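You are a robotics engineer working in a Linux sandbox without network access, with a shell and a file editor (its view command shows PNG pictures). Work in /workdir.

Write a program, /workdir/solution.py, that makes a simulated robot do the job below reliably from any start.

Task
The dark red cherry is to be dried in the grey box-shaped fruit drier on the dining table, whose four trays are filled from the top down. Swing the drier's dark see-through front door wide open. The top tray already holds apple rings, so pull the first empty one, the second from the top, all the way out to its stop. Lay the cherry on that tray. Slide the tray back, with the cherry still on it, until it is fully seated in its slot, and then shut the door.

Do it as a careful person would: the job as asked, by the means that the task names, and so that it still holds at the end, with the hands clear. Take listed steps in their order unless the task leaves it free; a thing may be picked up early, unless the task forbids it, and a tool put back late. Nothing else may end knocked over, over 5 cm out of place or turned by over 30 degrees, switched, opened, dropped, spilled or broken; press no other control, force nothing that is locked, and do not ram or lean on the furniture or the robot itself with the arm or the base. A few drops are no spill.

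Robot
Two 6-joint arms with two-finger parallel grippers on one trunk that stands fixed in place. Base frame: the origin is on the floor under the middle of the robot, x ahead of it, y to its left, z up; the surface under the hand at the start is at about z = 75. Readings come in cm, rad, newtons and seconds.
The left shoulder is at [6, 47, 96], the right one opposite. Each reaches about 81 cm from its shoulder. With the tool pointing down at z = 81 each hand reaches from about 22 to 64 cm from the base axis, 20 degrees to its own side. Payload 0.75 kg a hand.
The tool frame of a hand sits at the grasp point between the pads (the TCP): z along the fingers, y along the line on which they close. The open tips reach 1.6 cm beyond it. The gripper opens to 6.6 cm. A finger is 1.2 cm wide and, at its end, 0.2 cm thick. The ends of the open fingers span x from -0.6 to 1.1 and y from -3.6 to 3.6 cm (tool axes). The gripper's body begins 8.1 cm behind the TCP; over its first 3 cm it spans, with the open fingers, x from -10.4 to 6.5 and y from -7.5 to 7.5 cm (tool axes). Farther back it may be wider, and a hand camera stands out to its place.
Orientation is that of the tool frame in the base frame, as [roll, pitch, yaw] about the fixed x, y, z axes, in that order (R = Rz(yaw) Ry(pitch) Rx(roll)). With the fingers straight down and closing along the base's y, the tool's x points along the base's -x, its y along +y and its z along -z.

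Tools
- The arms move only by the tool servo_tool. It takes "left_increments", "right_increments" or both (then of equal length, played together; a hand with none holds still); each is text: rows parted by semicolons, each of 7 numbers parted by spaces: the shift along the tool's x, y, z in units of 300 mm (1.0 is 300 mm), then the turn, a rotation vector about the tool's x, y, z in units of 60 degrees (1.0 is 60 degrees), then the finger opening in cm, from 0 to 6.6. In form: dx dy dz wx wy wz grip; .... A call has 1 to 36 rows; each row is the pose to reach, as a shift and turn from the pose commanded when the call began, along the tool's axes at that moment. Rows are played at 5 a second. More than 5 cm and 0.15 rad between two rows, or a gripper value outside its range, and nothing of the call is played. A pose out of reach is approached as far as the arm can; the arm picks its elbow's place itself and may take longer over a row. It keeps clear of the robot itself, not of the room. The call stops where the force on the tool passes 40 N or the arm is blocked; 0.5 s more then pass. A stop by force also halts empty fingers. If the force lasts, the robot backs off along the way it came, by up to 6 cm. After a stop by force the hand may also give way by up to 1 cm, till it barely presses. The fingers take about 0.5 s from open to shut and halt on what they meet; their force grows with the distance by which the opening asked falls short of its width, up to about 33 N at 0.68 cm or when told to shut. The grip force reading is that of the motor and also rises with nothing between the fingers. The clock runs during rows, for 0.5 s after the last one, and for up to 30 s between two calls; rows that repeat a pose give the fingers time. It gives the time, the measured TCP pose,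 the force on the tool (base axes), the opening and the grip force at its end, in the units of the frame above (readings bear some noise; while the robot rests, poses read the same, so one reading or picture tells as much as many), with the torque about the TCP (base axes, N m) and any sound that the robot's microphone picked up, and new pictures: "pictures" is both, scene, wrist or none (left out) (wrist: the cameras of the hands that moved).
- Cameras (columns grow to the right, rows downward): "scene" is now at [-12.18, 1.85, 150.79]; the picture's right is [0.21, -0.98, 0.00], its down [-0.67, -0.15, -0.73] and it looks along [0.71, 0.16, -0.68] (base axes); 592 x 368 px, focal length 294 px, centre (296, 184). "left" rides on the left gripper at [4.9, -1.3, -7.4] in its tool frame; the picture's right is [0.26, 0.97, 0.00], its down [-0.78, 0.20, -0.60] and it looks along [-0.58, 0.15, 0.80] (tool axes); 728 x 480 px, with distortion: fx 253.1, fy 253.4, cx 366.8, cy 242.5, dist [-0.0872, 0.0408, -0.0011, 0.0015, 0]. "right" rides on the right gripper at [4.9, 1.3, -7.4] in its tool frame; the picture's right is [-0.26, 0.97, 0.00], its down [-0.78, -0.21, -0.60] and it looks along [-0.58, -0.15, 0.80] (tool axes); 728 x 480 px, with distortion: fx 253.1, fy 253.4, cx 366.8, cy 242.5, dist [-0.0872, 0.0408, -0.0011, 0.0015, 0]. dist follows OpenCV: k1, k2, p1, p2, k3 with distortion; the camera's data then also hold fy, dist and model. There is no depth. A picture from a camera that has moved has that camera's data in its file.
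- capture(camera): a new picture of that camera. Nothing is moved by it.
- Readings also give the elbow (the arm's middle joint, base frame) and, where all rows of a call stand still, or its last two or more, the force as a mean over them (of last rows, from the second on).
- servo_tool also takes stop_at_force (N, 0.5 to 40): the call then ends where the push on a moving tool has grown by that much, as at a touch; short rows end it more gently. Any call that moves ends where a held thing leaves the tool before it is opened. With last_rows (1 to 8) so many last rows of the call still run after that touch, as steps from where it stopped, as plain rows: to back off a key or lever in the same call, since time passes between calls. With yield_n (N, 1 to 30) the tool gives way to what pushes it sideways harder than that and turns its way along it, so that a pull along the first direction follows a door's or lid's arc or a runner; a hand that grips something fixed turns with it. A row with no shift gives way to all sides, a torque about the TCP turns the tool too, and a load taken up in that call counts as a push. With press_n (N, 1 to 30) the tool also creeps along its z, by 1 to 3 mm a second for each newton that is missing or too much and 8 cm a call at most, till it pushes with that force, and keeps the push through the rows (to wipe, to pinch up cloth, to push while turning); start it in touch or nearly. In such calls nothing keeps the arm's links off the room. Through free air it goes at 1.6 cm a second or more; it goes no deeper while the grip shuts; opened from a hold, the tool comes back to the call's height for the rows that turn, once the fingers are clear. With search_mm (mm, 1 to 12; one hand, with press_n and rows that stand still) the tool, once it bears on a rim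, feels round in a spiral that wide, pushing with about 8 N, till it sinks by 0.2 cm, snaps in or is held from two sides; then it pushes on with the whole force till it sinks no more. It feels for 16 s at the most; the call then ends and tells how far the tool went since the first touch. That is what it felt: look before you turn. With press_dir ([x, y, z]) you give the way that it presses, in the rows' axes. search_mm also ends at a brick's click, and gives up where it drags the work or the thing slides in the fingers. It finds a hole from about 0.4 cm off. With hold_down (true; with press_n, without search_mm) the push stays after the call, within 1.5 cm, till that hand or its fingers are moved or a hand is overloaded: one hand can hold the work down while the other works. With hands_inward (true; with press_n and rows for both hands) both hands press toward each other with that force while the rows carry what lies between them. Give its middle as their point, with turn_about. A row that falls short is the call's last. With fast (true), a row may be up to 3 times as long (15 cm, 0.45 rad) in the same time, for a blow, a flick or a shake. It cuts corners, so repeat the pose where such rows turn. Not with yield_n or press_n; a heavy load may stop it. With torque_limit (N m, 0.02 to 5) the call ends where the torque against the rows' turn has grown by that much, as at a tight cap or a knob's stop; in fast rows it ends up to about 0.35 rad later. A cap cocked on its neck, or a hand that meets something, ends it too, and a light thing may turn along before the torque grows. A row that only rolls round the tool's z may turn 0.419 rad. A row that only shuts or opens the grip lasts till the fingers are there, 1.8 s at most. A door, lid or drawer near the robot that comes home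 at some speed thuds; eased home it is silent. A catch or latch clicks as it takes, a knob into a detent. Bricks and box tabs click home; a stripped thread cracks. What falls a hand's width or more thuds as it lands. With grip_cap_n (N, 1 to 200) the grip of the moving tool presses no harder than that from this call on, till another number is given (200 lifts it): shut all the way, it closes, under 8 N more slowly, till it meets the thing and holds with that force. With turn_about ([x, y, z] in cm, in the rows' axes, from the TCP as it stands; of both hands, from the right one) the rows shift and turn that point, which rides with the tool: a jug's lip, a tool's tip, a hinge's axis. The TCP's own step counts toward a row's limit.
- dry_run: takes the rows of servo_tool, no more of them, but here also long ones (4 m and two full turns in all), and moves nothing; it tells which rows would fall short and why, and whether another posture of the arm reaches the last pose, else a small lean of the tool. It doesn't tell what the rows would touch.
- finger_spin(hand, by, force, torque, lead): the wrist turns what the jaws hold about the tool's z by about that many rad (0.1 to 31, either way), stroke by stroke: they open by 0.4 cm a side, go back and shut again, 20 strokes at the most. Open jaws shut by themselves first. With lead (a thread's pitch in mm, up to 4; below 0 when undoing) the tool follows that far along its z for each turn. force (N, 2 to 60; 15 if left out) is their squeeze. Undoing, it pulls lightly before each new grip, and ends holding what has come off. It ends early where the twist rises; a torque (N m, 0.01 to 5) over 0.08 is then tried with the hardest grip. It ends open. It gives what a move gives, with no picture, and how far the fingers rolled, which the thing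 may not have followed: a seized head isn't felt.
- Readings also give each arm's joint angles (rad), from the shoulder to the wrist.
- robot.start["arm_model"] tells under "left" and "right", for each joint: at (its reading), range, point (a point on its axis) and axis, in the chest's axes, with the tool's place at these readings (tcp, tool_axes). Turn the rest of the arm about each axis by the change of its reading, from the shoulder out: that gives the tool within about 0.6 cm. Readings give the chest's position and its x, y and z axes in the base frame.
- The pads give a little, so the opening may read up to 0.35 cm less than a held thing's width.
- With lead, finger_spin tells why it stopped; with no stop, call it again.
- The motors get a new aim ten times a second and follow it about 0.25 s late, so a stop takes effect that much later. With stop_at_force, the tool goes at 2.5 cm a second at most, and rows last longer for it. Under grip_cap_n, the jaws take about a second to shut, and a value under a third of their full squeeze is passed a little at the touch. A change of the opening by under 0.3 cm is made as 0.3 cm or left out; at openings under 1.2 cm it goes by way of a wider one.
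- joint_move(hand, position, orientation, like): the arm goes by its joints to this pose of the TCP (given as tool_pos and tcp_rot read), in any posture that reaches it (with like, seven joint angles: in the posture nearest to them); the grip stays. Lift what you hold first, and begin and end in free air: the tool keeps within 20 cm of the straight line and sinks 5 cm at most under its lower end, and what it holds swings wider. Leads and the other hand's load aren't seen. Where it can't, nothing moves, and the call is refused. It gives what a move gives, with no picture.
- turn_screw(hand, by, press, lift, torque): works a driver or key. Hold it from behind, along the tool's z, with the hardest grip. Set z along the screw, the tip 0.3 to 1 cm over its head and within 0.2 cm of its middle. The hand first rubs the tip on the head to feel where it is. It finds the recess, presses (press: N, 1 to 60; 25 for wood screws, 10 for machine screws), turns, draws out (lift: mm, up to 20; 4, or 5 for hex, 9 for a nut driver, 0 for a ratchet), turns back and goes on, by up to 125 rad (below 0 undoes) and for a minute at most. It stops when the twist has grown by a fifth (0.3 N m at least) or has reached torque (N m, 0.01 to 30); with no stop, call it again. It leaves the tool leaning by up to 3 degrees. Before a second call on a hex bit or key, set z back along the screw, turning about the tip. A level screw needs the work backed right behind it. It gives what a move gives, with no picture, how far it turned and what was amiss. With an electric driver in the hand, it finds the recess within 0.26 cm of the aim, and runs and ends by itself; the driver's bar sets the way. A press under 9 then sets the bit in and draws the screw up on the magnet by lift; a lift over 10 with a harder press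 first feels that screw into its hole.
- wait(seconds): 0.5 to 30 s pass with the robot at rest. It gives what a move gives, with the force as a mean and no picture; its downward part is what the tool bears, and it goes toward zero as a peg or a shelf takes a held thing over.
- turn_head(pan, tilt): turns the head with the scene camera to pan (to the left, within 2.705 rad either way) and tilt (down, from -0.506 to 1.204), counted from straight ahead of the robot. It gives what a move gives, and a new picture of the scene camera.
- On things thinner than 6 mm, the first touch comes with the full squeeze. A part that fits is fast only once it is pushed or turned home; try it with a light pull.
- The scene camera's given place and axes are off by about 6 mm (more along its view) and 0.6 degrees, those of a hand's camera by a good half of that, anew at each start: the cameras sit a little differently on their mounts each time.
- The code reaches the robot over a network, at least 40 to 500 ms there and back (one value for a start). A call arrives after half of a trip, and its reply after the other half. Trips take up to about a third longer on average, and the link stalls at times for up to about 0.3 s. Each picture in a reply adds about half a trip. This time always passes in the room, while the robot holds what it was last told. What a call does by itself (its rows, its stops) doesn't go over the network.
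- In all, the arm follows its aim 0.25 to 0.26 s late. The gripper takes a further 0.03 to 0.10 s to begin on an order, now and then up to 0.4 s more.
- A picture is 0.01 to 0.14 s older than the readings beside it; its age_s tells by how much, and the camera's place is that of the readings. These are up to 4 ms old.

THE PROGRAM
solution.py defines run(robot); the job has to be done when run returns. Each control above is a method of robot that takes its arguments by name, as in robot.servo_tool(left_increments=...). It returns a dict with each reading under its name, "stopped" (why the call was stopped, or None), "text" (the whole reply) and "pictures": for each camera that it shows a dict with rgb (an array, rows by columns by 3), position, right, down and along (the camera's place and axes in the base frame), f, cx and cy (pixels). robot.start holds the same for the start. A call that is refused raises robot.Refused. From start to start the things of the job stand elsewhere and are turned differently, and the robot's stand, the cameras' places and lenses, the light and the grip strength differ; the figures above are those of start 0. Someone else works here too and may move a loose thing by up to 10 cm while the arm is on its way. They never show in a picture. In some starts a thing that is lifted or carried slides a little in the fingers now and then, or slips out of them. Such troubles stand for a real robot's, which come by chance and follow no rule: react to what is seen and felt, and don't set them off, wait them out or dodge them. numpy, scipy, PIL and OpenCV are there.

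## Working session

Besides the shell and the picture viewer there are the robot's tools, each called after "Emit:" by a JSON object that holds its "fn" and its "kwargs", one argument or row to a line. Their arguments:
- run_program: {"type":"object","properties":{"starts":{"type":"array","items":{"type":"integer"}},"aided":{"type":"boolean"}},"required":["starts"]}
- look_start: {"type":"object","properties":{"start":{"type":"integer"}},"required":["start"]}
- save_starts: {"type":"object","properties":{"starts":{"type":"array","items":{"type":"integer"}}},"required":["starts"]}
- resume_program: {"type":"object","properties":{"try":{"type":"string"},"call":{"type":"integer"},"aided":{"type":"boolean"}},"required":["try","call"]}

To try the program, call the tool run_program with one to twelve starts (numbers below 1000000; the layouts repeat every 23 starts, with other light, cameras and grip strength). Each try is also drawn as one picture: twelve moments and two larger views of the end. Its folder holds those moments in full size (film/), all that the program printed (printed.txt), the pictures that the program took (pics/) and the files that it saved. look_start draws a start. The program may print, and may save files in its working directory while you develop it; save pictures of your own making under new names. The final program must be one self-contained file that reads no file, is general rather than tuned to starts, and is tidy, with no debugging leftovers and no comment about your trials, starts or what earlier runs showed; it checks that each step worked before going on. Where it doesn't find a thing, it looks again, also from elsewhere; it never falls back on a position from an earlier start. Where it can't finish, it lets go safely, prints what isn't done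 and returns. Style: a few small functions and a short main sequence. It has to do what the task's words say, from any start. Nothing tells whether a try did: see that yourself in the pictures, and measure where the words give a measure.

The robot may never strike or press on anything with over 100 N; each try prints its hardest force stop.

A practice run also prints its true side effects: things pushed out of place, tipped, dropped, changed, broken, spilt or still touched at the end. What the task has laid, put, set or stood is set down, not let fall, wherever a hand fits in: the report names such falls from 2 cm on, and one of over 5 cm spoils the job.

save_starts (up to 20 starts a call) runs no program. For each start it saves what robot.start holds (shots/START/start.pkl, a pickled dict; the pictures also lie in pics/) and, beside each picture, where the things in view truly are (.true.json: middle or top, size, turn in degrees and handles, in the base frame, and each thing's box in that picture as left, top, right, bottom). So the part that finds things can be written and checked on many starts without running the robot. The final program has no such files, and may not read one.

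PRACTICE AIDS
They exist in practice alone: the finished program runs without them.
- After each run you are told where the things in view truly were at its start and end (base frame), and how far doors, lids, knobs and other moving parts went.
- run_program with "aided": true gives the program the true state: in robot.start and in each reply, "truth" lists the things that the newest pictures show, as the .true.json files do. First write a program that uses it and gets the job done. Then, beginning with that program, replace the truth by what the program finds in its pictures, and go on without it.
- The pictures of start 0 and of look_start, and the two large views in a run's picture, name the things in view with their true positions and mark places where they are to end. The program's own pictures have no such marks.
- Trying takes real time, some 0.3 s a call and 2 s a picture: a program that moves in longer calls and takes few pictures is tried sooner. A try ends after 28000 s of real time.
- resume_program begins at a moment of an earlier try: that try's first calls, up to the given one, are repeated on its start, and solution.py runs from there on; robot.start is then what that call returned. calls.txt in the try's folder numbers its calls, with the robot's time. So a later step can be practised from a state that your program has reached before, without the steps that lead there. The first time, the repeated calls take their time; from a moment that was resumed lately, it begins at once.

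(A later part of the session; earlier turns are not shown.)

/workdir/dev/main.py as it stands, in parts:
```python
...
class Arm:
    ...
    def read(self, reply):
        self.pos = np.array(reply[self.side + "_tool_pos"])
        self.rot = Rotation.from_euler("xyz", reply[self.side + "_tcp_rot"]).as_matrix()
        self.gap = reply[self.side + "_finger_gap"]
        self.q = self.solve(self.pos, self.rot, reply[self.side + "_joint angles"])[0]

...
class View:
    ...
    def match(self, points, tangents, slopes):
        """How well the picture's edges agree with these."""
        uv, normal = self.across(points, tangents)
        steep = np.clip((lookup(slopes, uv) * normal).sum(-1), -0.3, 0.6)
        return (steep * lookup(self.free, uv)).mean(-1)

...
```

Emit:
{"fn": "run_program", "kwargs": {
  "starts": [5,16,1,6,8,10],
  "aided": true
}}

```text
start 5: the program ran to its end; ended at 274 s after 107 calls; force stops 0; side effects: none; picture: runs/015_start5/film.png
truly, at the start (base frame, cm): fruit drier door middle [53.3, 7.8, 91.2], turned to 0.2 degrees (shut 0.0, open 110.0); cherry middle [38.4, -2.2, 76.0], turned 15.0 degrees; raclette cheese slice middle [42.0, -18.0, 77.7], turned -48.0 degrees; raclette cheese slice middle [42.0, -18.0, 77.1], turned -62.0 degrees; raclette cheese slice middle [42.0, -18.0, 76.5], turned -76.0 degrees; raclette cheese slice middle [42.0, -18.0, 75.9], turned -90.0 degrees; cheese plate middle [42.0, -18.0, 75.9], turned -90.0 degrees; fruit drier heat dial middle [51.9, -1.0, 78.2], turned to 0.0 degrees (shut 0.0, open 200.0); bread roll middle [39.0, -35.5, 77.3]
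truly, at the end (base frame, cm): fruit drier door middle [53.3, 7.8, 91.2], turned to 0.0 degrees (shut 0.0, open 110.0); fruit drier upper tray middle [66.1, 8.0, 91.2], slid to 0.0 (shut 0.0, open 18.0); fruit drier upper tray top [67.9, 8.0, 91.3], turned 90.0 degrees; bread roll middle [39.0, -35.5, 77.3]; fork middle [41.0, -44.5, 75.1], turned -90.0 degrees; fork middle [42.0, 40.5, 75.1], turned -90.0 degrees; bread roll middle [50.0, -35.5, 77.3]; dinner plate middle [41.0, -60.0, 75.9], turned -90.0 degrees; wine glass middle [61.0, 37.0, 83.2], turned -90.0 degrees; raclette cheese slice middle [42.0, -18.0, 77.7], turned -48.0 degrees; raclette cheese slice middle [42.0, -18.0, 77.1], turned -62.0 degrees; raclette cheese slice middle [42.0, -18.0, 76.5], turned -76.0 degrees; raclette cheese slice middle [42.0, -18.0, 75.9], turned -90.0 degrees; cheese plate middle [42.0, -18.0, 75.9], turned -90.0 degrees
truly, parts that move: fruit drier door turns from 0 (shut) to 110 (open) degrees: 0.2 at the start, -0 to 106.5 on the way, 0 at the end; fruit drier heat dial turns from 0 (shut) to 200 (open) degrees: 0 at the start, 0 to 0 on the way, 0 at the end; pepper mill head turns from 0 (shut) to 360 (open) degrees: -0 at the start, -0 to -0 on the way, -0 at the end; fruit drier upper tray slides from 0 (shut) to 180 (open) mm: 0.4 at the start, -0 to 180 on the way, 0 at the end; fruit drier top tray slides from 0 (shut) to 180 (open) mm: 0.5 at the start, -0 to 0.5 on the way, 0 at the end; fruit drier lower tray slides from 0 (shut) to 180 (open) mm: 0.2 at the start, 0.2 to 0.2 on the way, 0.2 at the end; fruit drier bottom tray slides from 0 (shut) to 180 (open) mm: 0 at the start, 0 to 0 on the way, 0 at the end
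Done: the cherry is on the second tray, and tray and door are shut.

start 16: the program ran to its end; ended at 301 s after 108 calls; force stops 0; side effects: none; picture: runs/015_start16/film.png
truly, at the start (base frame, cm): fruit drier door middle [53.3, -2.2, 91.2], turned to 0.2 degrees (shut 0.0, open 110.0); cherry middle [42.9, -3.2, 76.0], turned -39.0 degrees; raclette cheese slice middle [42.0, -28.0, 77.7], turned -48.0 degrees; raclette cheese slice middle [42.0, -28.0, 77.1], turned -62.0 degrees; raclette cheese slice middle [42.0, -28.0, 76.5], turned -76.0 degrees; raclette cheese slice middle [42.0, -28.0, 75.9], turned -90.0 degrees; cheese plate middle [42.0, -28.0, 75.9], turned -90.0 degrees; fruit drier heat dial middle [51.9, -11.0, 78.2], turned to 0.0 degrees (shut 0.0, open 200.0); fork middle [42.0, 30.5, 75.1], turned -90.0 degrees; bread roll middle [39.0, -45.5, 77.3]
truly, at the end (base frame, cm): fruit drier door middle [53.3, -2.2, 91.2], turned to -0.0 degrees (shut 0.0, open 110.0); fruit drier upper tray middle [66.1, -2.0, 91.2], slid to 0.0 (shut 0.0, open 18.0); fruit drier upper tray top [67.9, -2.0, 91.3], turned 90.0 degrees; bread roll middle [39.0, -45.5, 77.3]; raclette cheese slice middle [42.0, -28.0, 77.7], turned -48.0 degrees; raclette cheese slice middle [42.0, -28.0, 77.1], turned -62.0 degrees; raclette cheese slice middle [42.0, -28.0, 76.5], turned -76.0 degrees; raclette cheese slice middle [42.0, -28.0, 75.9], turned -90.0 degrees; cheese plate middle [42.0, -28.0, 75.9], turned -90.0 degrees; bread roll middle [50.0, -45.5, 77.3]; fork middle [42.0, 30.5, 75.1], turned -90.0 degrees; fork middle [41.0, -54.5, 75.1], turned -90.0 degrees; wine glass middle [61.0, 27.0, 83.2], turned -90.0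 degrees
truly, parts that move: fruit drier door turns from 0 (shut) to 110 (open) degrees: 0.2 at the start, -0 to 107.3 on the way, -0 at the end; fruit drier heat dial turns from 0 (shut) to 200 (open) degrees: 0 at the start, 0 to 0 on the way, 0 at the end; pepper mill head turns from 0 (shut) to 360 (open) degrees: -0 at the start, -0 to -0 on the way, -0 at the end; fruit drier upper tray slides from 0 (shut) to 180 (open) mm: 0.4 at the start, -0 to 180 on the way, 0 at the end; fruit drier top tray slides from 0 (shut) to 180 (open) mm: 0.5 at the start, 0.5 to 0.5 on the way, 0.5 at the end; fruit drier lower tray slides from 0 (shut) to 180 (open) mm: 0.2 at the start, 0.2 to 0.2 on the way, 0.2 at the end; fruit drier bottom tray slides from 0 (shut) to 180 (open) mm: 0 at the start, 0 to 0 on the way, 0 at the end
Done: the cherry is on the second tray, and tray and door are shut.

start 1: the program ran to its end; ended at 283 s after 111 calls; force stops 0; side effects: none; picture: runs/015_start1/film.png
truly, at the start (base frame, cm): fruit drier door middle [53.3, -2.2, 91.2], turned to 0.2 degrees (shut 0.0, open 110.0); cherry middle [31.1, -8.4, 76.0], turned -52.0 degrees; raclette cheese slice middle [42.0, -28.0, 77.7], turned -48.0 degrees; raclette cheese slice middle [42.0, -28.0, 77.1], turned -62.0 degrees; raclette cheese slice middle [42.0, -28.0, 76.5], turned -76.0 degrees; raclette cheese slice middle [42.0, -28.0, 75.9], turned -90.0 degrees; cheese plate middle [42.0, -28.0, 75.9], turned -90.0 degrees; fruit drier heat dial middle [51.9, -11.0, 78.2], turned to 0.0 degrees (shut 0.0, open 200.0); fork middle [42.0, 30.5, 75.1], turned -90.0 degrees; wine glass middle [61.0, 27.0, 83.2], turned -90.0 degrees
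truly, at the end (base frame, cm): fruit drier door middle [53.3, -2.2, 91.2], turned to 0.0 degrees (shut 0.0, open 110.0); fruit drier upper tray middle [66.2, -2.0, 91.2], slid to 0.0 (shut 0.0, open 18.0); fruit drier upper tray top [68.0, -2.0, 91.3], turned 90.0 degrees; bread roll middle [39.0, -45.5, 77.3]; raclette cheese slice middle [42.0, -28.0, 77.7], turned -48.0 degrees; raclette cheese slice middle [42.0, -28.0, 77.1], turned -62.0 degrees; raclette cheese slice middle [42.0, -28.0, 76.5], turned -76.0 degrees; raclette cheese slice middle [42.0, -28.0, 75.9], turned -90.0 degrees; cheese plate middle [42.0, -28.0, 75.9], turned -90.0 degrees; fork middle [42.0, 30.5, 75.1], turned -90.0 degrees; bread roll middle [50.0, -45.5, 77.3]; fork middle [41.0, -54.5, 75.1], turned -90.0 degrees; wine glass middle [61.0, 27.0, 83.2], turned -90.0 degrees
truly, parts that move: fruit drier door turns from 0 (shut) to 110 (open) degrees: 0.2 at the start, -0 to 110 on the way, 0 at the end; fruit drier heat dial turns from 0 (shut) to 200 (open) degrees: 0 at the start, 0 to 0 on the way, 0 at the end; pepper mill head turns from 0 (shut) to 360 (open) degrees: -0 at the start, -0 to -0 on the way, -0 at the end; fruit drier upper tray slides from 0 (shut) to 180 (open) mm: 0.4 at the start, -0 to 180 on the way, 0 at the end; fruit drier top tray slides from 0 (shut) to 180 (open) mm: 0.5 at the start, 0.5 to 0.5 on the way, 0.5 at the end; fruit drier lower tray slides from 0 (shut) to 180 (open) mm: 0.2 at the start, 0.2 to 0.2 on the way, 0.2 at the end; fruit drier bottom tray slides from 0 (shut) to 180 (open) mm: 0 at the start, 0 to 0 on the way, 0 at the end
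Done: the cherry is on the second tray, and tray and door are shut.

start 6: the program ran to its end; ended at 285 s after 111 calls; force stops 0; side effects: none; picture: runs/015_start6/film.png
truly, at the start (base frame, cm): fruit drier door middle [53.3, -2.2, 91.2], turned to 0.2 degrees (shut 0.0, open 110.0); cherry middle [25.9, -9.6, 76.0], turned -40.0 degrees; raclette cheese slice middle [42.0, -28.0, 77.7], turned -48.0 degrees; raclette cheese slice middle [42.0, -28.0, 77.1], turned -62.0 degrees; raclette cheese slice middle [42.0, -28.0, 76.5], turned -76.0 degrees; raclette cheese slice middle [42.0, -28.0, 75.9], turned -90.0 degrees; cheese plate middle [42.0, -28.0, 75.9], turned -90.0 degrees; fruit drier heat dial middle [52.0, -11.0, 78.2], turned to 0.0 degrees (shut 0.0, open 200.0); bread roll middle [39.0, -45.5, 77.3]; pepper mill head middle [68.0, -32.0, 88.3], turned to -0.0 degrees (shut 0.0, open 360.0); bread roll middle [50.0, -45.5, 77.3]; pepper mill middle [68.0, -32.0, 80.6], turned -90.0 degrees
truly, at the end (base frame, cm): fruit drier door middle [53.3, -2.2, 91.2], turned to 0.0 degrees (shut 0.0, open 110.0); fruit drier upper tray middle [66.2, -2.0, 91.2], slid to 0.0 (shut 0.0, open 18.0); fruit drier upper tray top [68.0, -2.0, 91.3], turned 90.0 degrees; bread roll middle [39.0, -45.5, 77.3]; raclette cheese slice middle [42.0, -28.0, 77.7], turned -48.0 degrees; raclette cheese slice middle [42.0, -28.0, 77.1], turned -62.0 degrees; raclette cheese slice middle [42.0, -28.0, 76.5], turned -76.0 degrees; raclette cheese slice middle [42.0, -28.0, 75.9], turned -90.0 degrees; cheese plate middle [42.0, -28.0, 75.9], turned -90.0 degrees; fork middle [42.0, 30.5, 75.1], turned -90.0 degrees; bread roll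 middle [50.0, -45.5, 77.3]; fork middle [41.0, -54.5, 75.1], turned -90.0 degrees; wine glass middle [61.0, 27.0, 83.2], turned -90.0 degrees
truly, parts that move: fruit drier door turns from 0 (shut) to 110 (open) degrees: 0.2 at the start, -0 to 108.2 on the way, 0 at the end; fruit drier heat dial turns from 0 (shut) to 200 (open) degrees: 0 at the start, 0 to 0 on the way, 0 at the end; pepper mill head turns from 0 (shut) to 360 (open) degrees: -0 at the start, -0 to -0 on the way, -0 at the end; fruit drier upper tray slides from 0 (shut) to 180 (open) mm: 0.4 at the start, -0 to 180 on the way, 0 at the end; fruit drier top tray slides from 0 (shut) to 180 (open) mm: 0.5 at the start, -0 to 0.5 on the way, 0 at the end; fruit drier lower tray slides from 0 (shut) to 180 (open) mm: 0.2 at the start, 0.2 to 0.2 on the way, 0.2 at the end; fruit drier bottom tray slides from 0 (shut) to 180 (open) mm: 0 at the start, 0 to 0 on the way, 0 at the end
Done: the cherry is on the second tray, and tray and door are shut.

start 8: the program ran to its end; ended at 272 s after 105 calls; force stops 1, the hardest at 40 N; side effects: none; picture: runs/015_start8/film.png
truly, at the start (base frame, cm): fruit drier door middle [53.3, -2.2, 91.2], turned to 0.2 degrees (shut 0.0, open 110.0); cherry middle [30.8, -10.8, 76.0], turned 70.0 degrees; raclette cheese slice middle [42.0, -28.0, 77.7], turned -48.0 degrees; raclette cheese slice middle [42.0, -28.0, 77.1], turned -62.0 degrees; raclette cheese slice middle [42.0, -28.0, 76.5], turned -76.0 degrees; raclette cheese slice middle [42.0, -28.0, 75.9], turned -90.0 degrees; cheese plate middle [42.0, -28.0, 75.9], turned -90.0 degrees; pepper mill head middle [68.0, -32.0, 88.3], turned to -0.0 degrees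 (shut 0.0, open 360.0); bread roll middle [39.0, -45.5, 77.3]; bread roll middle [50.0, -45.5, 77.3]; fruit drier heat dial middle [51.9, -11.0, 78.2], turned to 0.0 degrees (shut 0.0, open 200.0); pepper mill middle [68.0, -32.0, 80.6], turned -90.0 degrees; fork middle [41.0, -54.5, 75.1], turned -90.0 degrees; fork middle [42.0, 30.5, 75.1], turned -90.0 degrees; wine glass middle [61.0, 27.0, 83.2], turned -90.0 degrees
truly, at the end (base frame, cm): fruit drier door middle [53.3, -2.2, 91.2], turned to 0.0 degrees (shut 0.0, open 110.0); fruit drier upper tray middle [66.2, -2.0, 91.2], slid to 0.0 (shut 0.0, open 18.0); fruit drier upper tray top [68.0, -2.0, 91.3], turned 90.0 degrees; bread roll middle [39.0, -45.5, 77.3]; raclette cheese slice middle [42.0, -28.0, 77.7], turned -48.0 degrees; raclette cheese slice middle [42.0, -28.0, 77.1], turned -62.0 degrees; raclette cheese slice middle [42.0, -28.0, 76.5], turned -76.0 degrees; fork middle [42.0, 30.5, 75.1], turned -90.0 degrees; raclette cheese slice middle [42.0, -28.0, 75.9], turned -90.0 degrees; cheese plate middle [42.0, -28.0, 75.9], turned -90.0 degrees; bread roll middle [50.0, -45.5, 77.3]; fork middle [41.0, -54.5, 75.1], turned -90.0 degrees; wine glass middle [61.0, 27.0, 83.2], turned -90.0 degrees
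truly, parts that move: fruit drier door turns from 0 (shut) to 110 (open) degrees: 0.2 at the start, 0 to 108.3 on the way, 0 at the end; pepper mill head turns from 0 (shut) to 360 (open) degrees: -0 at the start, -0 to -0 on the way, -0 at the end; fruit drier heat dial turns from 0 (shut) to 200 (open) degrees: 0 at the start, 0 to 0 on the way, 0 at the end; fruit drier upper tray slides from 0 (shut) to 180 (open) mm: 0.4 at the start, 0 to 180 on the way, 0 at the end; fruit drier top tray slides from 0 (shut) to 180 (open) mm: 0.5 at the start, -0 to 0.6 on the way, 0 at the end; fruit drier lower tray slides from 0 (shut) to 180 (open) mm: 0.2 at the start, 0.2 to 0.2 on the way, 0.2 at the end; fruit drier bottom tray slides from 0 (shut) to 180 (open) mm: 0 at the start, 0 to 0 on the way, 0 at the end
Done: the cherry is on the second tray, and tray and door are shut.

start 10: the program ran to its end; ended at 275 s after 105 calls; force stops 0; side effects: none; picture: runs/015_start10/film.png
truly, at the start (base frame, cm): fruit drier door middle [58.3, 2.8, 91.2], turned to 0.2 degrees (shut 0.0, open 110.0); cherry middle [41.5, 2.3, 76.0], turned -3.0 degrees; raclette cheese slice middle [47.0, -23.0, 77.7], turned -48.0 degrees; raclette cheese slice middle [47.0, -23.0, 77.1], turned -62.0 degrees; raclette cheese slice middle [47.0, -23.0, 76.5], turned -76.0 degrees; raclette cheese slice middle [47.0, -23.0, 75.9], turned -90.0 degrees; cheese plate middle [47.0, -23.0, 75.9], turned -90.0 degrees; fruit drier heat dial middle [56.9, -6.0, 78.2], turned to 0.0 degrees (shut 0.0, open 200.0)
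truly, at the end (base frame, cm): fruit drier door middle [58.4, 2.8, 91.2], turned to 0.0 degrees (shut 0.0, open 110.0); fruit drier upper tray middle [71.2, 3.0, 91.2], slid to 0.0 (shut 0.0, open 18.0); fruit drier upper tray top [73.0, 3.0, 91.3], turned 90.0 degrees; bread roll middle [44.0, -40.5, 77.3]; fork middle [47.0, 35.5, 75.1], turned -90.0 degrees; fork middle [46.0, -49.5, 75.1], turned -90.0 degrees; raclette cheese slice middle [47.0, -23.0, 77.7], turned -48.0 degrees; raclette cheese slice middle [47.0, -23.0, 77.1], turned -62.0 degrees; bread roll middle [55.0, -40.5, 77.3]; raclette cheese slice middle [47.0, -23.0, 76.5], turned -76.0 degrees; raclette cheese slice middle [47.0, -23.0, 75.9], turned -90.0 degrees; cheese plate middle [47.0, -23.0, 75.9], turned -90.0 degrees
truly, parts that move: fruit drier door turns from 0 (shut) to 110 (open) degrees: 0.2 at the start, -0 to 107.7 on the way, 0 at the end; fruit drier heat dial turns from 0 (shut) to 200 (open) degrees: 0 at the start, 0 to 0 on the way, 0 at the end; pepper mill head turns from 0 (shut) to 360 (open) degrees: -0 at the start, -0 to -0 on the way, -0 at the end; fruit drier upper tray slides from 0 (shut) to 180 (open) mm: 0.4 at the start, 0 to 180 on the way, 0 at the end; fruit drier top tray slides from 0 (shut) to 180 (open) mm: 0.5 at the start, -0 to 0.5 on the way, 0 at the end; fruit drier lower tray slides from 0 (shut) to 180 (open) mm: 0.2 at the start, 0.2 to 0.2 on the way, 0.2 at the end; fruit drier bottom tray slides from 0 (shut) to 180 (open) mm: 0 at the start, 0 to 0 on the way, 0 at the end
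Done: the cherry is on the second tray, and tray and door are shut.
```

```bash
cd /workdir; python3 - <<'E'
s=open('dev/rs.py').read()
i=s.index("    T=g(")
s=s[:i]+'''    T=[];cur=''
    for l in log.split('\\n'):
        if l.startswith('['): cur=l
        m=re.match(r'\\s+T cherry \\[(.*)\\]',l)
        if m: T.append((cur,[float(x) for x in m[1].split(',')]))
    if T:
        rel=[k for k,(c,_) in enumerate(T) if 'lay_cherry' in c]
        pre=[p for c,p in T[:rel[-1]+1] if 'fingers' not in c and 'withdraw' not in c and 'lay_cherry' in c] if rel else []
        print('   cherry start',T[0][1],'held',pre[-1:] ,'laid',T[rel[-1]][1] if rel else None,'end',T[-1][1], 'gaps',sorted(set(round(float(x),1) for x in g(r'(?:lay|pick)_cherry\\S* .*gap=([12]\\.\\d+)'))))
'''
open('dev/rs.py','w').write(s)
E
python3 dev/rs.py runs/015*
```

```text
015_start1 drier [('54.6,-1.6,0.0', '0.79')]
   sight r [-1.6,0.2,0.2]0.95 [-1.5,0.1,0.2]0.95
   sight l [-3.2,-2.6,-0.3]0.99 [-3.1,-2.8,-0.1]0.97
   door -0.5(0.58) 53.0(0.42) 110.5(0.43) 110.5(0.42) 34.5(0.47) 0.0(0.58) | tray [1.0,1.1] [1.0,18.9] [1.0,18.9] [1.0,0.9] 0.07/1.55 0.04/1.57
   spot 0.28 0.46 0.48 0.51 0.5 0.48 0.34 | stages 0:1.14 1:4.68 0:0.48 1:0.12 2:0.12 | stops [] 
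   cherry start [31.1, -8.4, 76.0] held [[45.0, -3.4, 92.4]] laid [45.2, -3.3, 92.3] end [63.2, -3.4, 92.3] gaps [2.0, 2.1]
015_start10 drier [('58.4,3.5,-0.0', '0.79')]
   sight r [0.7,-0.7,-0.5]0.96 [0.7,-0.7,-0.4]0.94
   sight l [-0.3,-2.7,0.0]0.99 [-0.3,-2.7,-0.0]0.97
   door -0.5(0.59) 53.0(0.4) 107.5(0.51) 107.5(0.52) 38.0(0.47) -0.5(0.59) | tray [1.2,1.0] [1.2,18.8] [1.2,18.8] [1.2,1.0] -0.05/1.41 -0.01/1.39
   spot 0.22 0.47 0.43 0.38 0.27 | stages 0:0.48 1:0.18 2:0.12 | stops [] 
   cherry start [41.5, 2.3, 76.0] held [[50.6, 0.8, 92.4]] laid [51.0, 0.9, 92.3] end [69.0, 0.9, 92.3] gaps [2.0, 3.0]
015_start16 drier [('53.3,-1.3,-0.0', '0.76')]
   sight r [1.2,-2.3,-0.0]0.95 [1.2,-2.4,-0.0]0.94
   sight l [-0.7,-3.2,0.6]0.98 [-0.7,-3.5,0.6]0.97
   door -1.0(0.53) 52.0(0.43) 104.5(0.42) 105.0(0.44) 39.0(0.43) -1.0(0.53) | tray [1.3,1.1] [1.5,18.4] [1.5,18.3] [1.5,1.3] 0.08/1.61 -0.06/1.58
   spot 0.21 0.45 0.45 0.45 0.46 0.3 | stages 0:2.12 0:0.27 1:0.42 2:0.2 | stops [] 
   cherry start [42.9, -3.2, 76.0] held [[46.5, -4.2, 92.3]] laid [46.6, -4.2, 92.3] end [64.5, -4.3, 92.3] gaps [1.9]
015_start5 drier [('53.3,7.1,-0.0', '0.83')]
   sight r [0.1,0.3,-1.1]0.95 [0.2,0.4,-1.0]0.94
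   sight l [-1.9,-2.2,-0.8]0.99 [-1.8,-2.3,-0.6]0.97
   door -1.5(0.58) 51.5(0.41) 104.5(0.53) 105.0(0.55) 35.0(0.5) -1.5(0.59) | tray [1.1,1.2] [1.1,18.4] [1.1,18.4] [1.1,1.2] 0.07/1.52 0.09/1.44
   spot 0.21 0.52 0.5 0.49 0.48 0.34 | stages 0:1.72 1:0.52 2:0.2 2:0.07 | stops [] 
   cherry start [38.4, -2.2, 76.0] held [[45.9, 5.4, 92.4]] laid [46.0, 5.6, 92.3] end [64.0, 5.5, 92.3] gaps [1.9, 2.0]
015_start6 drier [('51.9,-0.9,0.0', '0.79')]
   sight r [1.0,0.5,0.7]0.96 [1.0,0.5,0.6]0.95
   sight l [0.9,-2.2,-0.7]0.99 [1.1,-2.3,-0.6]0.99
   door 0.0(0.58) 53.0(0.45) 107.5(0.51) 107.5(0.52) 40.5(0.48) -1.0(0.58) | tray [1.4,1.1] [1.4,18.6] [1.4,18.6] [1.4,1.0] -0.04/1.43 -0.06/1.45
   spot 0.25 0.47 0.46 0.46 0.48 0.52 0.29 | stages 0:1.94 1:8.1 0:0.5 1:0.53 2:0.13 | stops [] 
   cherry start [25.9, -9.6, 76.0] held [[44.3, -2.6, 92.3]] laid [44.4, -2.5, 92.3] end [62.4, -2.5, 92.3] gaps [1.9, 3.0]
015_start8 drier [('53.4,-2.2,0.0', '0.79')]
   sight r [-0.3,-0.1,-0.0]0.95 [-0.2,-0.2,0.0]0.95
   sight l [-0.8,-0.8,-1.1]0.99 [-0.7,-0.9,-1.0]0.99
   door -0.5(0.57) 55.5(0.4) 108.0(0.49) 108.5(0.5) 37.0(0.47) -1.5(0.57) | tray [1.0,1.0] [1.0,18.6] [1.1,18.6] [1.0,1.1] 0.02/1.45 0.01/1.45
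   spot 0.22 0.5 0.51 0.48 0.33 | stages 0:1.11 1:0.13 2:0.07 | stops [('84', 'slide_tray', 'the force on the tool ')] 
   cherry start [30.8, -10.8, 76.0] held [[45.1, -4.0, 92.3]] laid [45.0, -4.0, 92.3] end [63.0, -4.1, 92.3] gaps [2.1, 3.0]
```

Emit:
{"fn": "run_program", "kwargs": {
  "starts": [2,7,11,14,15,17,19,21,22],
  "aided": true
}}

```text
start 2: the program ran to its end; ended at 288 s after 114 calls; force stops 1, the hardest at 40 N; side effects: none; picture: runs/016_start2/film.png
truly, at the start (base frame, cm): fruit drier door middle [58.3, 2.8, 91.2], turned to 0.2 degrees (shut 0.0, open 110.0); cherry middle [41.6, 0.5, 76.0], turned -24.0 degrees; raclette cheese slice middle [47.0, -23.0, 77.7], turned -48.0 degrees; raclette cheese slice middle [47.0, -23.0, 77.1], turned -62.0 degrees; raclette cheese slice middle [47.0, -23.0, 76.5], turned -76.0 degrees; raclette cheese slice middle [47.0, -23.0, 75.9], turned -90.0 degrees; cheese plate middle [47.0, -23.0, 75.9], turned -90.0 degrees; fruit drier heat dial middle [56.9, -6.0, 78.2], turned to 0.0 degrees (shut 0.0, open 200.0)
truly, at the end (base frame, cm): fruit drier door middle [58.4, 2.7, 91.2], turned to 0.0 degrees (shut 0.0, open 110.0); fruit drier upper tray middle [71.2, 3.0, 91.2], slid to 0.0 (shut 0.0, open 18.0); fruit drier upper tray top [73.0, 3.0, 91.3], turned 90.0 degrees; bread roll middle [44.0, -40.5, 77.3]; fork middle [47.0, 35.5, 75.1], turned -90.0 degrees; fork middle [46.0, -49.5, 75.1], turned -90.0 degrees; raclette cheese slice middle [47.0, -23.0, 77.7], turned -48.0 degrees; raclette cheese slice middle [47.0, -23.0, 77.1], turned -62.0 degrees; bread roll middle [55.0, -40.5, 77.3]; raclette cheese slice middle [47.0, -23.0, 76.5],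 turned -76.0 degrees; raclette cheese slice middle [47.0, -23.0, 75.9], turned -90.0 degrees; cheese plate middle [47.0, -23.0, 75.9], turned -90.0 degrees
truly, parts that move: fruit drier door turns from 0 (shut) to 110 (open) degrees: 0.2 at the start, -0 to 107 on the way, 0 at the end; fruit drier heat dial turns from 0 (shut) to 200 (open) degrees: 0 at the start, 0 to 0 on the way, 0 at the end; pepper mill head turns from 0 (shut) to 360 (open) degrees: -0 at the start, -0 to -0 on the way, -0 at the end; fruit drier upper tray slides from 0 (shut) to 180 (open) mm: 0.4 at the start, -0 to 180 on the way, 0 at the end; fruit drier top tray slides from 0 (shut) to 180 (open) mm: 0.5 at the start, 0.5 to 0.5 on the way, 0.5 at the end; fruit drier lower tray slides from 0 (shut) to 180 (open) mm: 0.2 at the start, 0.2 to 0.2 on the way, 0.2 at the end; fruit drier bottom tray slides from 0 (shut) to 180 (open) mm: 0 at the start, 0 to 0 on the way, 0 at the end
Done: the cherry is on the second tray, and tray and door are shut.

start 7: the program ran to its end; ended at 306 s after 105 calls; force stops 1, the hardest at 40 N; side effects: none; picture: runs/016_start7/film.png
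truly, at the start (base frame, cm): fruit drier door middle [58.3, 2.8, 91.2], turned to 0.2 degrees (shut 0.0, open 110.0); cherry middle [37.3, 3.0, 76.0], turned -14.0 degrees; raclette cheese slice middle [47.0, -23.0, 77.7], turned -48.0 degrees; raclette cheese slice middle [47.0, -23.0, 77.1], turned -62.0 degrees; raclette cheese slice middle [47.0, -23.0, 76.5], turned -76.0 degrees; raclette cheese slice middle [47.0, -23.0, 75.9], turned -90.0 degrees; cheese plate middle [47.0, -23.0, 75.9], turned -90.0 degrees; fruit drier heat dial middle [56.9, -6.0, 78.2], turned to 0.0 degrees (shut 0.0, open 200.0); bread roll middle [44.0, -40.5, 77.3]
truly, at the end (base frame, cm): fruit drier door middle [58.2, 3.0, 91.2], turned to 0.0 degrees (shut 0.0, open 110.0); fruit drier upper tray middle [71.0, 3.1, 91.2], slid to 0.0 (shut 0.0, open 18.0); fruit drier upper tray top [72.8, 3.0, 91.3], turned 89.0 degrees; bread roll middle [44.0, -40.5, 77.3]; fork middle [47.0, 35.5, 75.1], turned -90.0 degrees; raclette cheese slice middle [47.0, -23.0, 77.7], turned -48.0 degrees; fork middle [46.0, -49.5, 75.1], turned -90.0 degrees; raclette cheese slice middle [47.0, -23.0, 77.1], turned -62.0 degrees; raclette cheese slice middle [47.0, -23.0, 76.5], turned -76.0 degrees; bread roll middle [55.0, -40.5, 77.3]; raclette cheese slice middle [47.0, -23.0, 75.9], turned -90.0 degrees; cheese plate middle [47.0, -23.0, 75.9], turned -90.0 degrees
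truly, parts that move: fruit drier door turns from 0 (shut) to 110 (open) degrees: 0.2 at the start, -0 to 108.5 on the way, 0 at the end; fruit drier heat dial turns from 0 (shut) to 200 (open) degrees: 0 at the start, 0 to 0 on the way, 0 at the end; pepper mill head turns from 0 (shut) to 360 (open) degrees: -0 at the start, -0 to -0 on the way, -0 at the end; fruit drier upper tray slides from 0 (shut) to 180 (open) mm: 0.4 at the start, -0 to 180 on the way, 0 at the end; fruit drier top tray slides from 0 (shut) to 180 (open) mm: 0.5 at the start, -0 to 0.5 on the way, 0 at the end; fruit drier lower tray slides from 0 (shut) to 180 (open) mm: 0.2 at the start, 0.2 to 0.2 on the way, 0.2 at the end; fruit drier bottom tray slides from 0 (shut) to 180 (open) mm: 0 at the start, 0 to 0 on the way, 0 at the end
Done: the cherry is on the second tray, and tray and door are shut.

start 11: the program ran to its end; ended at 269 s after 105 calls; force stops 1, the hardest at 40 N; side effects: none; picture: runs/016_start11/film.png
truly, at the start (base frame, cm): fruit drier door middle [58.3, 2.8, 91.2], turned to 0.2 degrees (shut 0.0, open 110.0); cherry middle [30.2, -7.3, 76.0], turned 120.0 degrees; raclette cheese slice middle [47.0, -23.0, 77.7], turned -48.0 degrees; raclette cheese slice middle [47.0, -23.0, 77.1], turned -62.0 degrees; raclette cheese slice middle [47.0, -23.0, 76.5], turned -76.0 degrees; raclette cheese slice middle [47.0, -23.0, 75.9], turned -90.0 degrees; cheese plate middle [47.0, -23.0, 75.9], turned -90.0 degrees; fruit drier heat dial middle [56.9, -6.0, 78.2], turned to 0.0 degrees (shut 0.0, open 200.0)
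truly, at the end (base frame, cm): fruit drier door middle [58.3, 2.8, 91.2], turned to 0.0 degrees (shut 0.0, open 110.0); fruit drier upper tray middle [71.2, 3.0, 91.2], slid to 0.0 (shut 0.0, open 18.0); fruit drier upper tray top [73.0, 3.0, 91.3], turned 90.0 degrees; bread roll middle [44.0, -40.5, 77.3]; fork middle [47.0, 35.5, 75.1], turned -90.0 degrees; raclette cheese slice middle [47.0, -23.0, 77.7], turned -48.0 degrees; fork middle [46.0, -49.5, 75.1], turned -90.0 degrees; raclette cheese slice middle [47.0, -23.0, 77.1], turned -62.0 degrees; raclette cheese slice middle [47.0, -23.0, 76.5], turned -76.0 degrees; bread roll middle [55.0, -40.5, 77.3]; raclette cheese slice middle [47.0, -23.0, 75.9], turned -90.0 degrees; cheese plate middle [47.0, -23.0, 75.9], turned -90.0 degrees
truly, parts that move: fruit drier door turns from 0 (shut) to 110 (open) degrees: 0.2 at the start, 0 to 106.2 on the way, 0 at the end; fruit drier heat dial turns from 0 (shut) to 200 (open) degrees: 0 at the start, 0 to 0 on the way, 0 at the end; pepper mill head turns from 0 (shut) to 360 (open) degrees: -0 at the start, -0 to -0 on the way, -0 at the end; fruit drier upper tray slides from 0 (shut) to 180 (open) mm: 0.4 at the start, 0 to 180 on the way, 0 at the end; fruit drier top tray slides from 0 (shut) to 180 (open) mm: 0.5 at the start, -0 to 0.5 on the way, 0 at the end; fruit drier lower tray slides from 0 (shut) to 180 (open) mm: 0.2 at the start, 0.2 to 0.2 on the way, 0.2 at the end; fruit drier bottom tray slides from 0 (shut) to 180 (open) mm: 0 at the start, 0 to 0 on the way, 0 at the end
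Done: the cherry is on the second tray, and tray and door are shut.

start 14: the program ran to its end; ended at 290 s after 106 calls; force stops 0; side effects: none; picture: runs/016_start14/film.png
truly, at the start (base frame, cm): fruit drier door middle [53.3, 7.8, 91.2], turned to 0.2 degrees (shut 0.0, open 110.0); cherry middle [28.7, -3.0, 76.0], turned 167.0 degrees; raclette cheese slice middle [42.0, -18.0, 77.7], turned -48.0 degrees; raclette cheese slice middle [42.0, -18.0, 77.1], turned -62.0 degrees; raclette cheese slice middle [42.0, -18.0, 76.5], turned -76.0 degrees; raclette cheese slice middle [42.0, -18.0, 75.9], turned -90.0 degrees; cheese plate middle [42.0, -18.0, 75.9], turned -90.0 degrees; fruit drier heat dial middle [51.9, -1.0, 78.2], turned to 0.0 degrees (shut 0.0, open 200.0); bread roll middle [39.0, -35.5, 77.3]; fork middle [42.0, 40.5, 75.1], turned -90.0 degrees; wine glass middle [61.0, 37.0, 83.2], turned -90.0 degrees
truly, at the end (base frame, cm): fruit drier door middle [53.3, 7.8, 91.2], turned to 0.0 degrees (shut 0.0, open 110.0); fruit drier upper tray middle [66.2, 8.0, 91.2], slid to 0.0 (shut 0.0, open 18.0); fruit drier upper tray top [68.0, 8.0, 91.3], turned 90.0 degrees; bread roll middle [39.0, -35.5, 77.3]; fork middle [42.0, 40.5, 75.1], turned -90.0 degrees; fork middle [41.0, -44.5, 75.1], turned -90.0 degrees; bread roll middle [50.0, -35.5, 77.3]; wine glass middle [61.0, 37.0, 83.2], turned -90.0 degrees; raclette cheese slice middle [42.0, -18.0, 77.7], turned -48.0 degrees; raclette cheese slice middle [42.0, -18.0, 77.1], turned -62.0 degrees; dinner plate middle [41.0, -60.0, 75.9], turned -90.0 degrees; raclette cheese slice middle [42.0, -18.0, 76.5], turned -76.0 degrees; raclette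 cheese slice middle [42.0, -18.0, 75.9], turned -90.0 degrees; cheese plate middle [42.0, -18.0, 75.9], turned -90.0 degrees
truly, parts that move: fruit drier door turns from 0 (shut) to 110 (open) degrees: 0.2 at the start, -0 to 108.2 on the way, 0 at the end; fruit drier heat dial turns from 0 (shut) to 200 (open) degrees: 0 at the start, 0 to 0 on the way, 0 at the end; pepper mill head turns from 0 (shut) to 360 (open) degrees: -0 at the start, -0 to -0 on the way, -0 at the end; fruit drier upper tray slides from 0 (shut) to 180 (open) mm: 0.4 at the start, 0 to 180 on the way, 0 at the end; fruit drier top tray slides from 0 (shut) to 180 (open) mm: 0.5 at the start, 0.5 to 0.6 on the way, 0.6 at the end; fruit drier lower tray slides from 0 (shut) to 180 (open) mm: 0.2 at the start, 0.2 to 0.2 on the way, 0.2 at the end; fruit drier bottom tray slides from 0 (shut) to 180 (open) mm: 0 at the start, 0 to 0 on the way, 0 at the end
Done: the cherry is on the second tray, and tray and door are shut.

start 15: the program ran to its end; ended at 284 s after 105 calls; force stops 1, the hardest at 40 N; side effects: none; picture: runs/016_start15/film.png
truly, at the start (base frame, cm): fruit drier door middle [58.3, 2.8, 91.2], turned to 0.2 degrees (shut 0.0, open 110.0); cherry middle [35.3, 1.8, 76.0], turned -99.0 degrees; raclette cheese slice middle [47.0, -23.0, 77.7], turned -48.0 degrees; raclette cheese slice middle [47.0, -23.0, 77.1], turned -62.0 degrees; raclette cheese slice middle [47.0, -23.0, 76.5], turned -76.0 degrees; raclette cheese slice middle [47.0, -23.0, 75.9], turned -90.0 degrees; cheese plate middle [47.0, -23.0, 75.9], turned -90.0 degrees; fruit drier heat dial middle [56.9, -6.0, 78.2], turned to 0.0 degrees (shut 0.0, open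 200.0); fork middle [47.0, 35.5, 75.1], turned -90.0 degrees
truly, at the end (base frame, cm): fruit drier door middle [58.3, 2.8, 91.2], turned to 0.0 degrees (shut 0.0, open 110.0); fruit drier upper tray middle [71.2, 3.0, 91.2], slid to 0.0 (shut 0.0, open 18.0); fruit drier upper tray top [73.0, 3.0, 91.3], turned 90.0 degrees; bread roll middle [44.0, -40.5, 77.3]; fork middle [47.0, 35.5, 75.1], turned -90.0 degrees; raclette cheese slice middle [47.0, -23.0, 77.7], turned -48.0 degrees; fork middle [46.0, -49.5, 75.1], turned -90.0 degrees; raclette cheese slice middle [47.0, -23.0, 77.1], turned -62.0 degrees; raclette cheese slice middle [47.0, -23.0, 76.5], turned -76.0 degrees; bread roll middle [55.0, -40.5, 77.3]; raclette cheese slice middle [47.0, -23.0, 75.9], turned -90.0 degrees; cheese plate middle [47.0, -23.0, 75.9], turned -90.0 degrees
truly, parts that move: fruit drier door turns from 0 (shut) to 110 (open) degrees: 0.2 at the start, -0 to 110 on the way, 0 at the end; fruit drier heat dial turns from 0 (shut) to 200 (open) degrees: 0 at the start, 0 to 0 on the way, 0 at the end; pepper mill head turns from 0 (shut) to 360 (open) degrees: -0 at the start, -0 to -0 on the way, -0 at the end; fruit drier upper tray slides from 0 (shut) to 180 (open) mm: 0.4 at the start, 0 to 180 on the way, 0 at the end; fruit drier top tray slides from 0 (shut) to 180 (open) mm: 0.5 at the start, -0 to 0.5 on the way, 0 at the end; fruit drier lower tray slides from 0 (shut) to 180 (open) mm: 0.2 at the start, 0.2 to 0.2 on the way, 0.2 at the end; fruit drier bottom tray slides from 0 (shut) to 180 (open) mm: 0 at the start, 0 to 0 on the way, 0 at the end
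Done: the cherry is on the second tray, and tray and door are shut.

start 17: the program ran to its end; ended at 311 s after 107 calls; force stops 0; side effects: none; picture: runs/016_start17/film.png
truly, at the start (base frame, cm): fruit drier door middle [58.3, 2.8, 91.2], turned to 0.2 degrees (shut 0.0, open 110.0); cherry middle [34.8, -7.9, 76.0], turned -116.0 degrees; raclette cheese slice middle [47.0, -23.0, 77.7], turned -48.0 degrees; raclette cheese slice middle [47.0, -23.0, 77.1], turned -62.0 degrees; raclette cheese slice middle [47.0, -23.0, 76.5], turned -76.0 degrees; raclette cheese slice middle [47.0, -23.0, 75.9], turned -90.0 degrees; cheese plate middle [47.0, -23.0, 75.9], turned -90.0 degrees; fruit drier heat dial middle [57.0, -6.0, 78.2], turned to 0.0 degrees (shut 0.0, open 200.0)
truly, at the end (base frame, cm): fruit drier door middle [58.3, 2.7, 91.2], turned to 0.0 degrees (shut 0.0, open 110.0); fruit drier upper tray middle [71.2, 3.0, 91.2], slid to 0.0 (shut 0.0, open 18.0); fruit drier upper tray top [73.0, 3.0, 91.3], turned 90.0 degrees; bread roll middle [44.0, -40.5, 77.3]; fork middle [46.0, -49.5, 75.1], turned -90.0 degrees; raclette cheese slice middle [47.0, -23.0, 77.7], turned -48.0 degrees; fork middle [47.0, 35.5, 75.1], turned -90.0 degrees; raclette cheese slice middle [47.0, -23.0, 77.1], turned -62.0 degrees; raclette cheese slice middle [47.0, -23.0, 76.5], turned -76.0 degrees; bread roll middle [55.0, -40.5, 77.3]; raclette cheese slice middle [47.0, -23.0, 75.9], turned -90.0 degrees; cheese plate middle [47.0, -23.0, 75.9], turned -90.0 degrees
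truly, parts that move: fruit drier door turns from 0 (shut) to 110 (open) degrees: 0.2 at the start, -0 to 108 on the way, 0 at the end; fruit drier heat dial turns from 0 (shut) to 200 (open) degrees: 0 at the start, 0 to 0 on the way, 0 at the end; pepper mill head turns from 0 (shut) to 360 (open) degrees: -0 at the start, -0 to -0 on the way, -0 at the end; fruit drier upper tray slides from 0 (shut) to 180 (open) mm: 0.4 at the start, -0 to 179.6 on the way, 0 at the end; fruit drier top tray slides from 0 (shut) to 180 (open) mm: 0.5 at the start, -0 to 0.5 on the way, 0 at the end; fruit drier lower tray slides from 0 (shut) to 180 (open) mm: 0.2 at the start, 0.2 to 0.2 on the way, 0.2 at the end; fruit drier bottom tray slides from 0 (shut) to 180 (open) mm: 0 at the start, 0 to 0 on the way, 0 at the end
Done: the cherry is on the second tray, and tray and door are shut.

start 19: the program ran to its end; ended at 337 s after 130 calls; force stops 1, the hardest at 40 N; side effects: none; picture: runs/016_start19/film.png
truly, at the start (base frame, cm): fruit drier door middle [58.3, 2.8, 91.2], turned to 0.2 degrees (shut 0.0, open 110.0); cherry middle [37.8, -2.8, 76.0], turned 167.0 degrees; raclette cheese slice middle [47.0, -23.0, 77.7], turned -48.0 degrees; raclette cheese slice middle [47.0, -23.0, 77.1], turned -62.0 degrees; raclette cheese slice middle [47.0, -23.0, 76.5], turned -76.0 degrees; raclette cheese slice middle [47.0, -23.0, 75.9], turned -90.0 degrees; cheese plate middle [47.0, -23.0, 75.9], turned -90.0 degrees; fruit drier heat dial middle [56.9, -6.0, 78.2], turned to 0.0 degrees (shut 0.0, open 200.0); bread roll middle [44.0, -40.5, 77.3]
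truly, at the end (base frame, cm): fruit drier door middle [58.3, 2.8, 91.2], turned to 0.0 degrees (shut 0.0, open 110.0); fruit drier upper tray middle [71.1, 3.0, 91.2], slid to 0.0 (shut 0.0, open 18.0); fruit drier upper tray top [72.9, 3.0, 91.3], turned 90.0 degrees; bread roll middle [44.0, -40.5, 77.3]; fork middle [47.0, 35.5, 75.1], turned -90.0 degrees; fork middle [46.0, -49.5, 75.1], turned -90.0 degrees; raclette cheese slice middle [47.0, -23.0, 77.7], turned -48.0 degrees; raclette cheese slice middle [47.0, -23.0, 77.1], turned -62.0 degrees; raclette cheese slice middle [47.0, -23.0, 76.5], turned -76.0 degrees; bread roll middle [55.0, -40.5, 77.3]; raclette cheese slice middle [47.0, -23.0, 75.9], turned -90.0 degrees; cheese plate middle [47.0, -23.0, 75.9], turned -90.0 degrees
truly, parts that move: fruit drier door turns from 0 (shut) to 110 (open) degrees: 0.2 at the start, -0 to 106 on the way, 0 at the end; fruit drier heat dial turns from 0 (shut) to 200 (open) degrees: 0 at the start, 0 to 0 on the way, 0 at the end; pepper mill head turns from 0 (shut) to 360 (open) degrees: -0 at the start, -0 to -0 on the way, -0 at the end; fruit drier upper tray slides from 0 (shut) to 180 (open) mm: 0.4 at the start, -0 to 180 on the way, 0 at the end; fruit drier top tray slides from 0 (shut) to 180 (open) mm: 0.5 at the start, 0.4 to 0.5 on the way, 0.4 at the end; fruit drier lower tray slides from 0 (shut) to 180 (open) mm: 0.2 at the start, 0.2 to 0.2 on the way, 0.2 at the end; fruit drier bottom tray slides from 0 (shut) to 180 (open) mm: 0 at the start, 0 to 0 on the way, 0 at the end
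Done: the cherry is on the second tray, and tray and door are shut.

start 21: the program ran to its end; ended at 317 s after 105 calls; force stops 0; side effects: none; picture: runs/016_start21/film.png
truly, at the start (base frame, cm): fruit drier door middle [53.3, -2.2, 91.2], turned to 0.2 degrees (shut 0.0, open 110.0); cherry middle [40.0, -7.2, 76.0], turned -147.0 degrees; raclette cheese slice middle [42.0, -28.0, 77.7], turned -48.0 degrees; raclette cheese slice middle [42.0, -28.0, 77.1], turned -62.0 degrees; raclette cheese slice middle [42.0, -28.0, 76.5], turned -76.0 degrees; raclette cheese slice middle [42.0, -28.0, 75.9], turned -90.0 degrees; cheese plate middle [42.0, -28.0, 75.9], turned -90.0 degrees; fruit drier heat dial middle [52.0, -11.0, 78.2], turned to 0.0 degrees (shut 0.0, open 200.0); bread roll middle [39.0, -45.5, 77.3]; pepper mill head middle [68.0, -32.0, 88.3], turned to -0.0 degrees (shut 0.0, open 360.0); bread roll middle [50.0, -45.5, 77.3]; fork middle [42.0, 30.5, 75.1], turned -90.0 degrees; pepper mill middle [68.0, -32.0, 80.6], turned -90.0 degrees; wine glass middle [61.0, 27.0, 83.2], turned -90.0 degrees
truly, at the end (base frame, cm): fruit drier door middle [53.3, -2.1, 91.2], turned to 0.0 degrees (shut 0.0, open 110.0); fruit drier upper tray middle [66.1, -2.0, 91.2], slid to 0.0 (shut 0.0, open 18.0); fruit drier upper tray top [67.9, -2.0, 91.3], turned 90.0 degrees; bread roll middle [39.0, -45.5, 77.3]; raclette cheese slice middle [42.0, -28.0, 77.7], turned -48.0 degrees; raclette cheese slice middle [42.0, -28.0, 77.1], turned -62.0 degrees; raclette cheese slice middle [42.0, -28.0, 76.5], turned -76.0 degrees; raclette cheese slice middle [42.0, -28.0, 75.9], turned -90.0 degrees; cheese plate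 middle [42.0, -28.0, 75.9], turned -90.0 degrees; fork middle [42.0, 30.5, 75.1], turned -90.0 degrees; bread roll middle [50.0, -45.5, 77.3]; fork middle [41.0, -54.5, 75.1], turned -90.0 degrees; wine glass middle [61.0, 27.0, 83.2], turned -90.0 degrees
truly, parts that move: fruit drier door turns from 0 (shut) to 110 (open) degrees: 0.2 at the start, -0 to 103.9 on the way, 0 at the end; fruit drier heat dial turns from 0 (shut) to 200 (open) degrees: 0 at the start, 0 to 0 on the way, 0 at the end; pepper mill head turns from 0 (shut) to 360 (open) degrees: -0 at the start, -0 to -0 on the way, -0 at the end; fruit drier upper tray slides from 0 (shut) to 180 (open) mm: 0.4 at the start, -0 to 180 on the way, 0 at the end; fruit drier top tray slides from 0 (shut) to 180 (open) mm: 0.5 at the start, -0 to 0.5 on the way, 0 at the end; fruit drier lower tray slides from 0 (shut) to 180 (open) mm: 0.2 at the start, 0.2 to 0.2 on the way, 0.2 at the end; fruit drier bottom tray slides from 0 (shut) to 180 (open) mm: 0 at the start, 0 to 0 on the way, 0 at the end
Done: the cherry is on the second tray, and tray and door are shut.

start 22: the program ran to its end; ended at 273 s after 105 calls; force stops 0; side effects: none; picture: runs/016_start22/film.png
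truly, at the start (base frame, cm): fruit drier door middle [53.3, -2.2, 91.2], turned to 0.2 degrees (shut 0.0, open 110.0); cherry middle [25.1, -14.2, 76.0], turned 92.0 degrees; raclette cheese slice middle [42.0, -28.0, 77.7], turned -48.0 degrees; raclette cheese slice middle [42.0, -28.0, 77.1], turned -62.0 degrees; raclette cheese slice middle [42.0, -28.0, 76.5], turned -76.0 degrees; raclette cheese slice middle [42.0, -28.0, 75.9], turned -90.0 degrees; cheese plate middle [42.0, -28.0, 75.9], turned -90.0 degrees; fruit drier heat dial middle [52.0, -11.0, 78.2], turned to 0.0 degrees (shut 0.0, open 200.0); bread roll middle [39.0, -45.5, 77.3]; pepper mill head middle [68.0, -32.0, 88.3], turned to -0.0 degrees (shut 0.0, open 360.0); bread roll middle [50.0, -45.5, 77.3]; pepper mill middle [68.0, -32.0, 80.6], turned -90.0 degrees
truly, at the end (base frame, cm): fruit drier door middle [53.4, -2.2, 91.2], turned to 0.0 degrees (shut 0.0, open 110.0); fruit drier upper tray middle [66.2, -2.0, 91.2], slid to 0.0 (shut 0.0, open 18.0); fruit drier upper tray top [68.0, -2.0, 91.3], turned 90.0 degrees; bread roll middle [39.0, -45.5, 77.3]; raclette cheese slice middle [42.0, -28.0, 77.7], turned -48.0 degrees; raclette cheese slice middle [42.0, -28.0, 77.1], turned -62.0 degrees; raclette cheese slice middle [42.0, -28.0, 76.5], turned -76.0 degrees; raclette cheese slice middle [42.0, -28.0, 75.9], turned -90.0 degrees; cheese plate middle [42.0, -28.0, 75.9], turned -90.0 degrees; fork middle [42.0, 30.5, 75.1], turned -90.0 degrees; bread roll middle [50.0, -45.5, 77.3]; fork middle [41.0, -54.5, 75.1], turned -90.0 degrees; wine glass middle [61.0, 27.0, 83.2], turned -90.0 degrees
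truly, parts that move: fruit drier door turns from 0 (shut) to 110 (open) degrees: 0.2 at the start, -0 to 104.8 on the way, 0 at the end; fruit drier heat dial turns from 0 (shut) to 200 (open) degrees: 0 at the start, 0 to 0 on the way, 0 at the end; pepper mill head turns from 0 (shut) to 360 (open) degrees: -0 at the start, -0 to -0 on the way, -0 at the end; fruit drier upper tray slides from 0 (shut) to 180 (open) mm: 0.4 at the start, -0 to 180 on the way, 0 at the end; fruit drier top tray slides from 0 (shut) to 180 (open) mm: 0.5 at the start, 0.1 to 0.5 on the way, 0.1 at the end; fruit drier lower tray slides from 0 (shut) to 180 (open) mm: 0.2 at the start, 0.2 to 0.2 on the way, 0.2 at the end; fruit drier bottom tray slides from 0 (shut) to 180 (open) mm: 0 at the start, 0 to 0 on the way, 0 at the end
Done: the cherry is on the second tray, and tray and door are shut.
```

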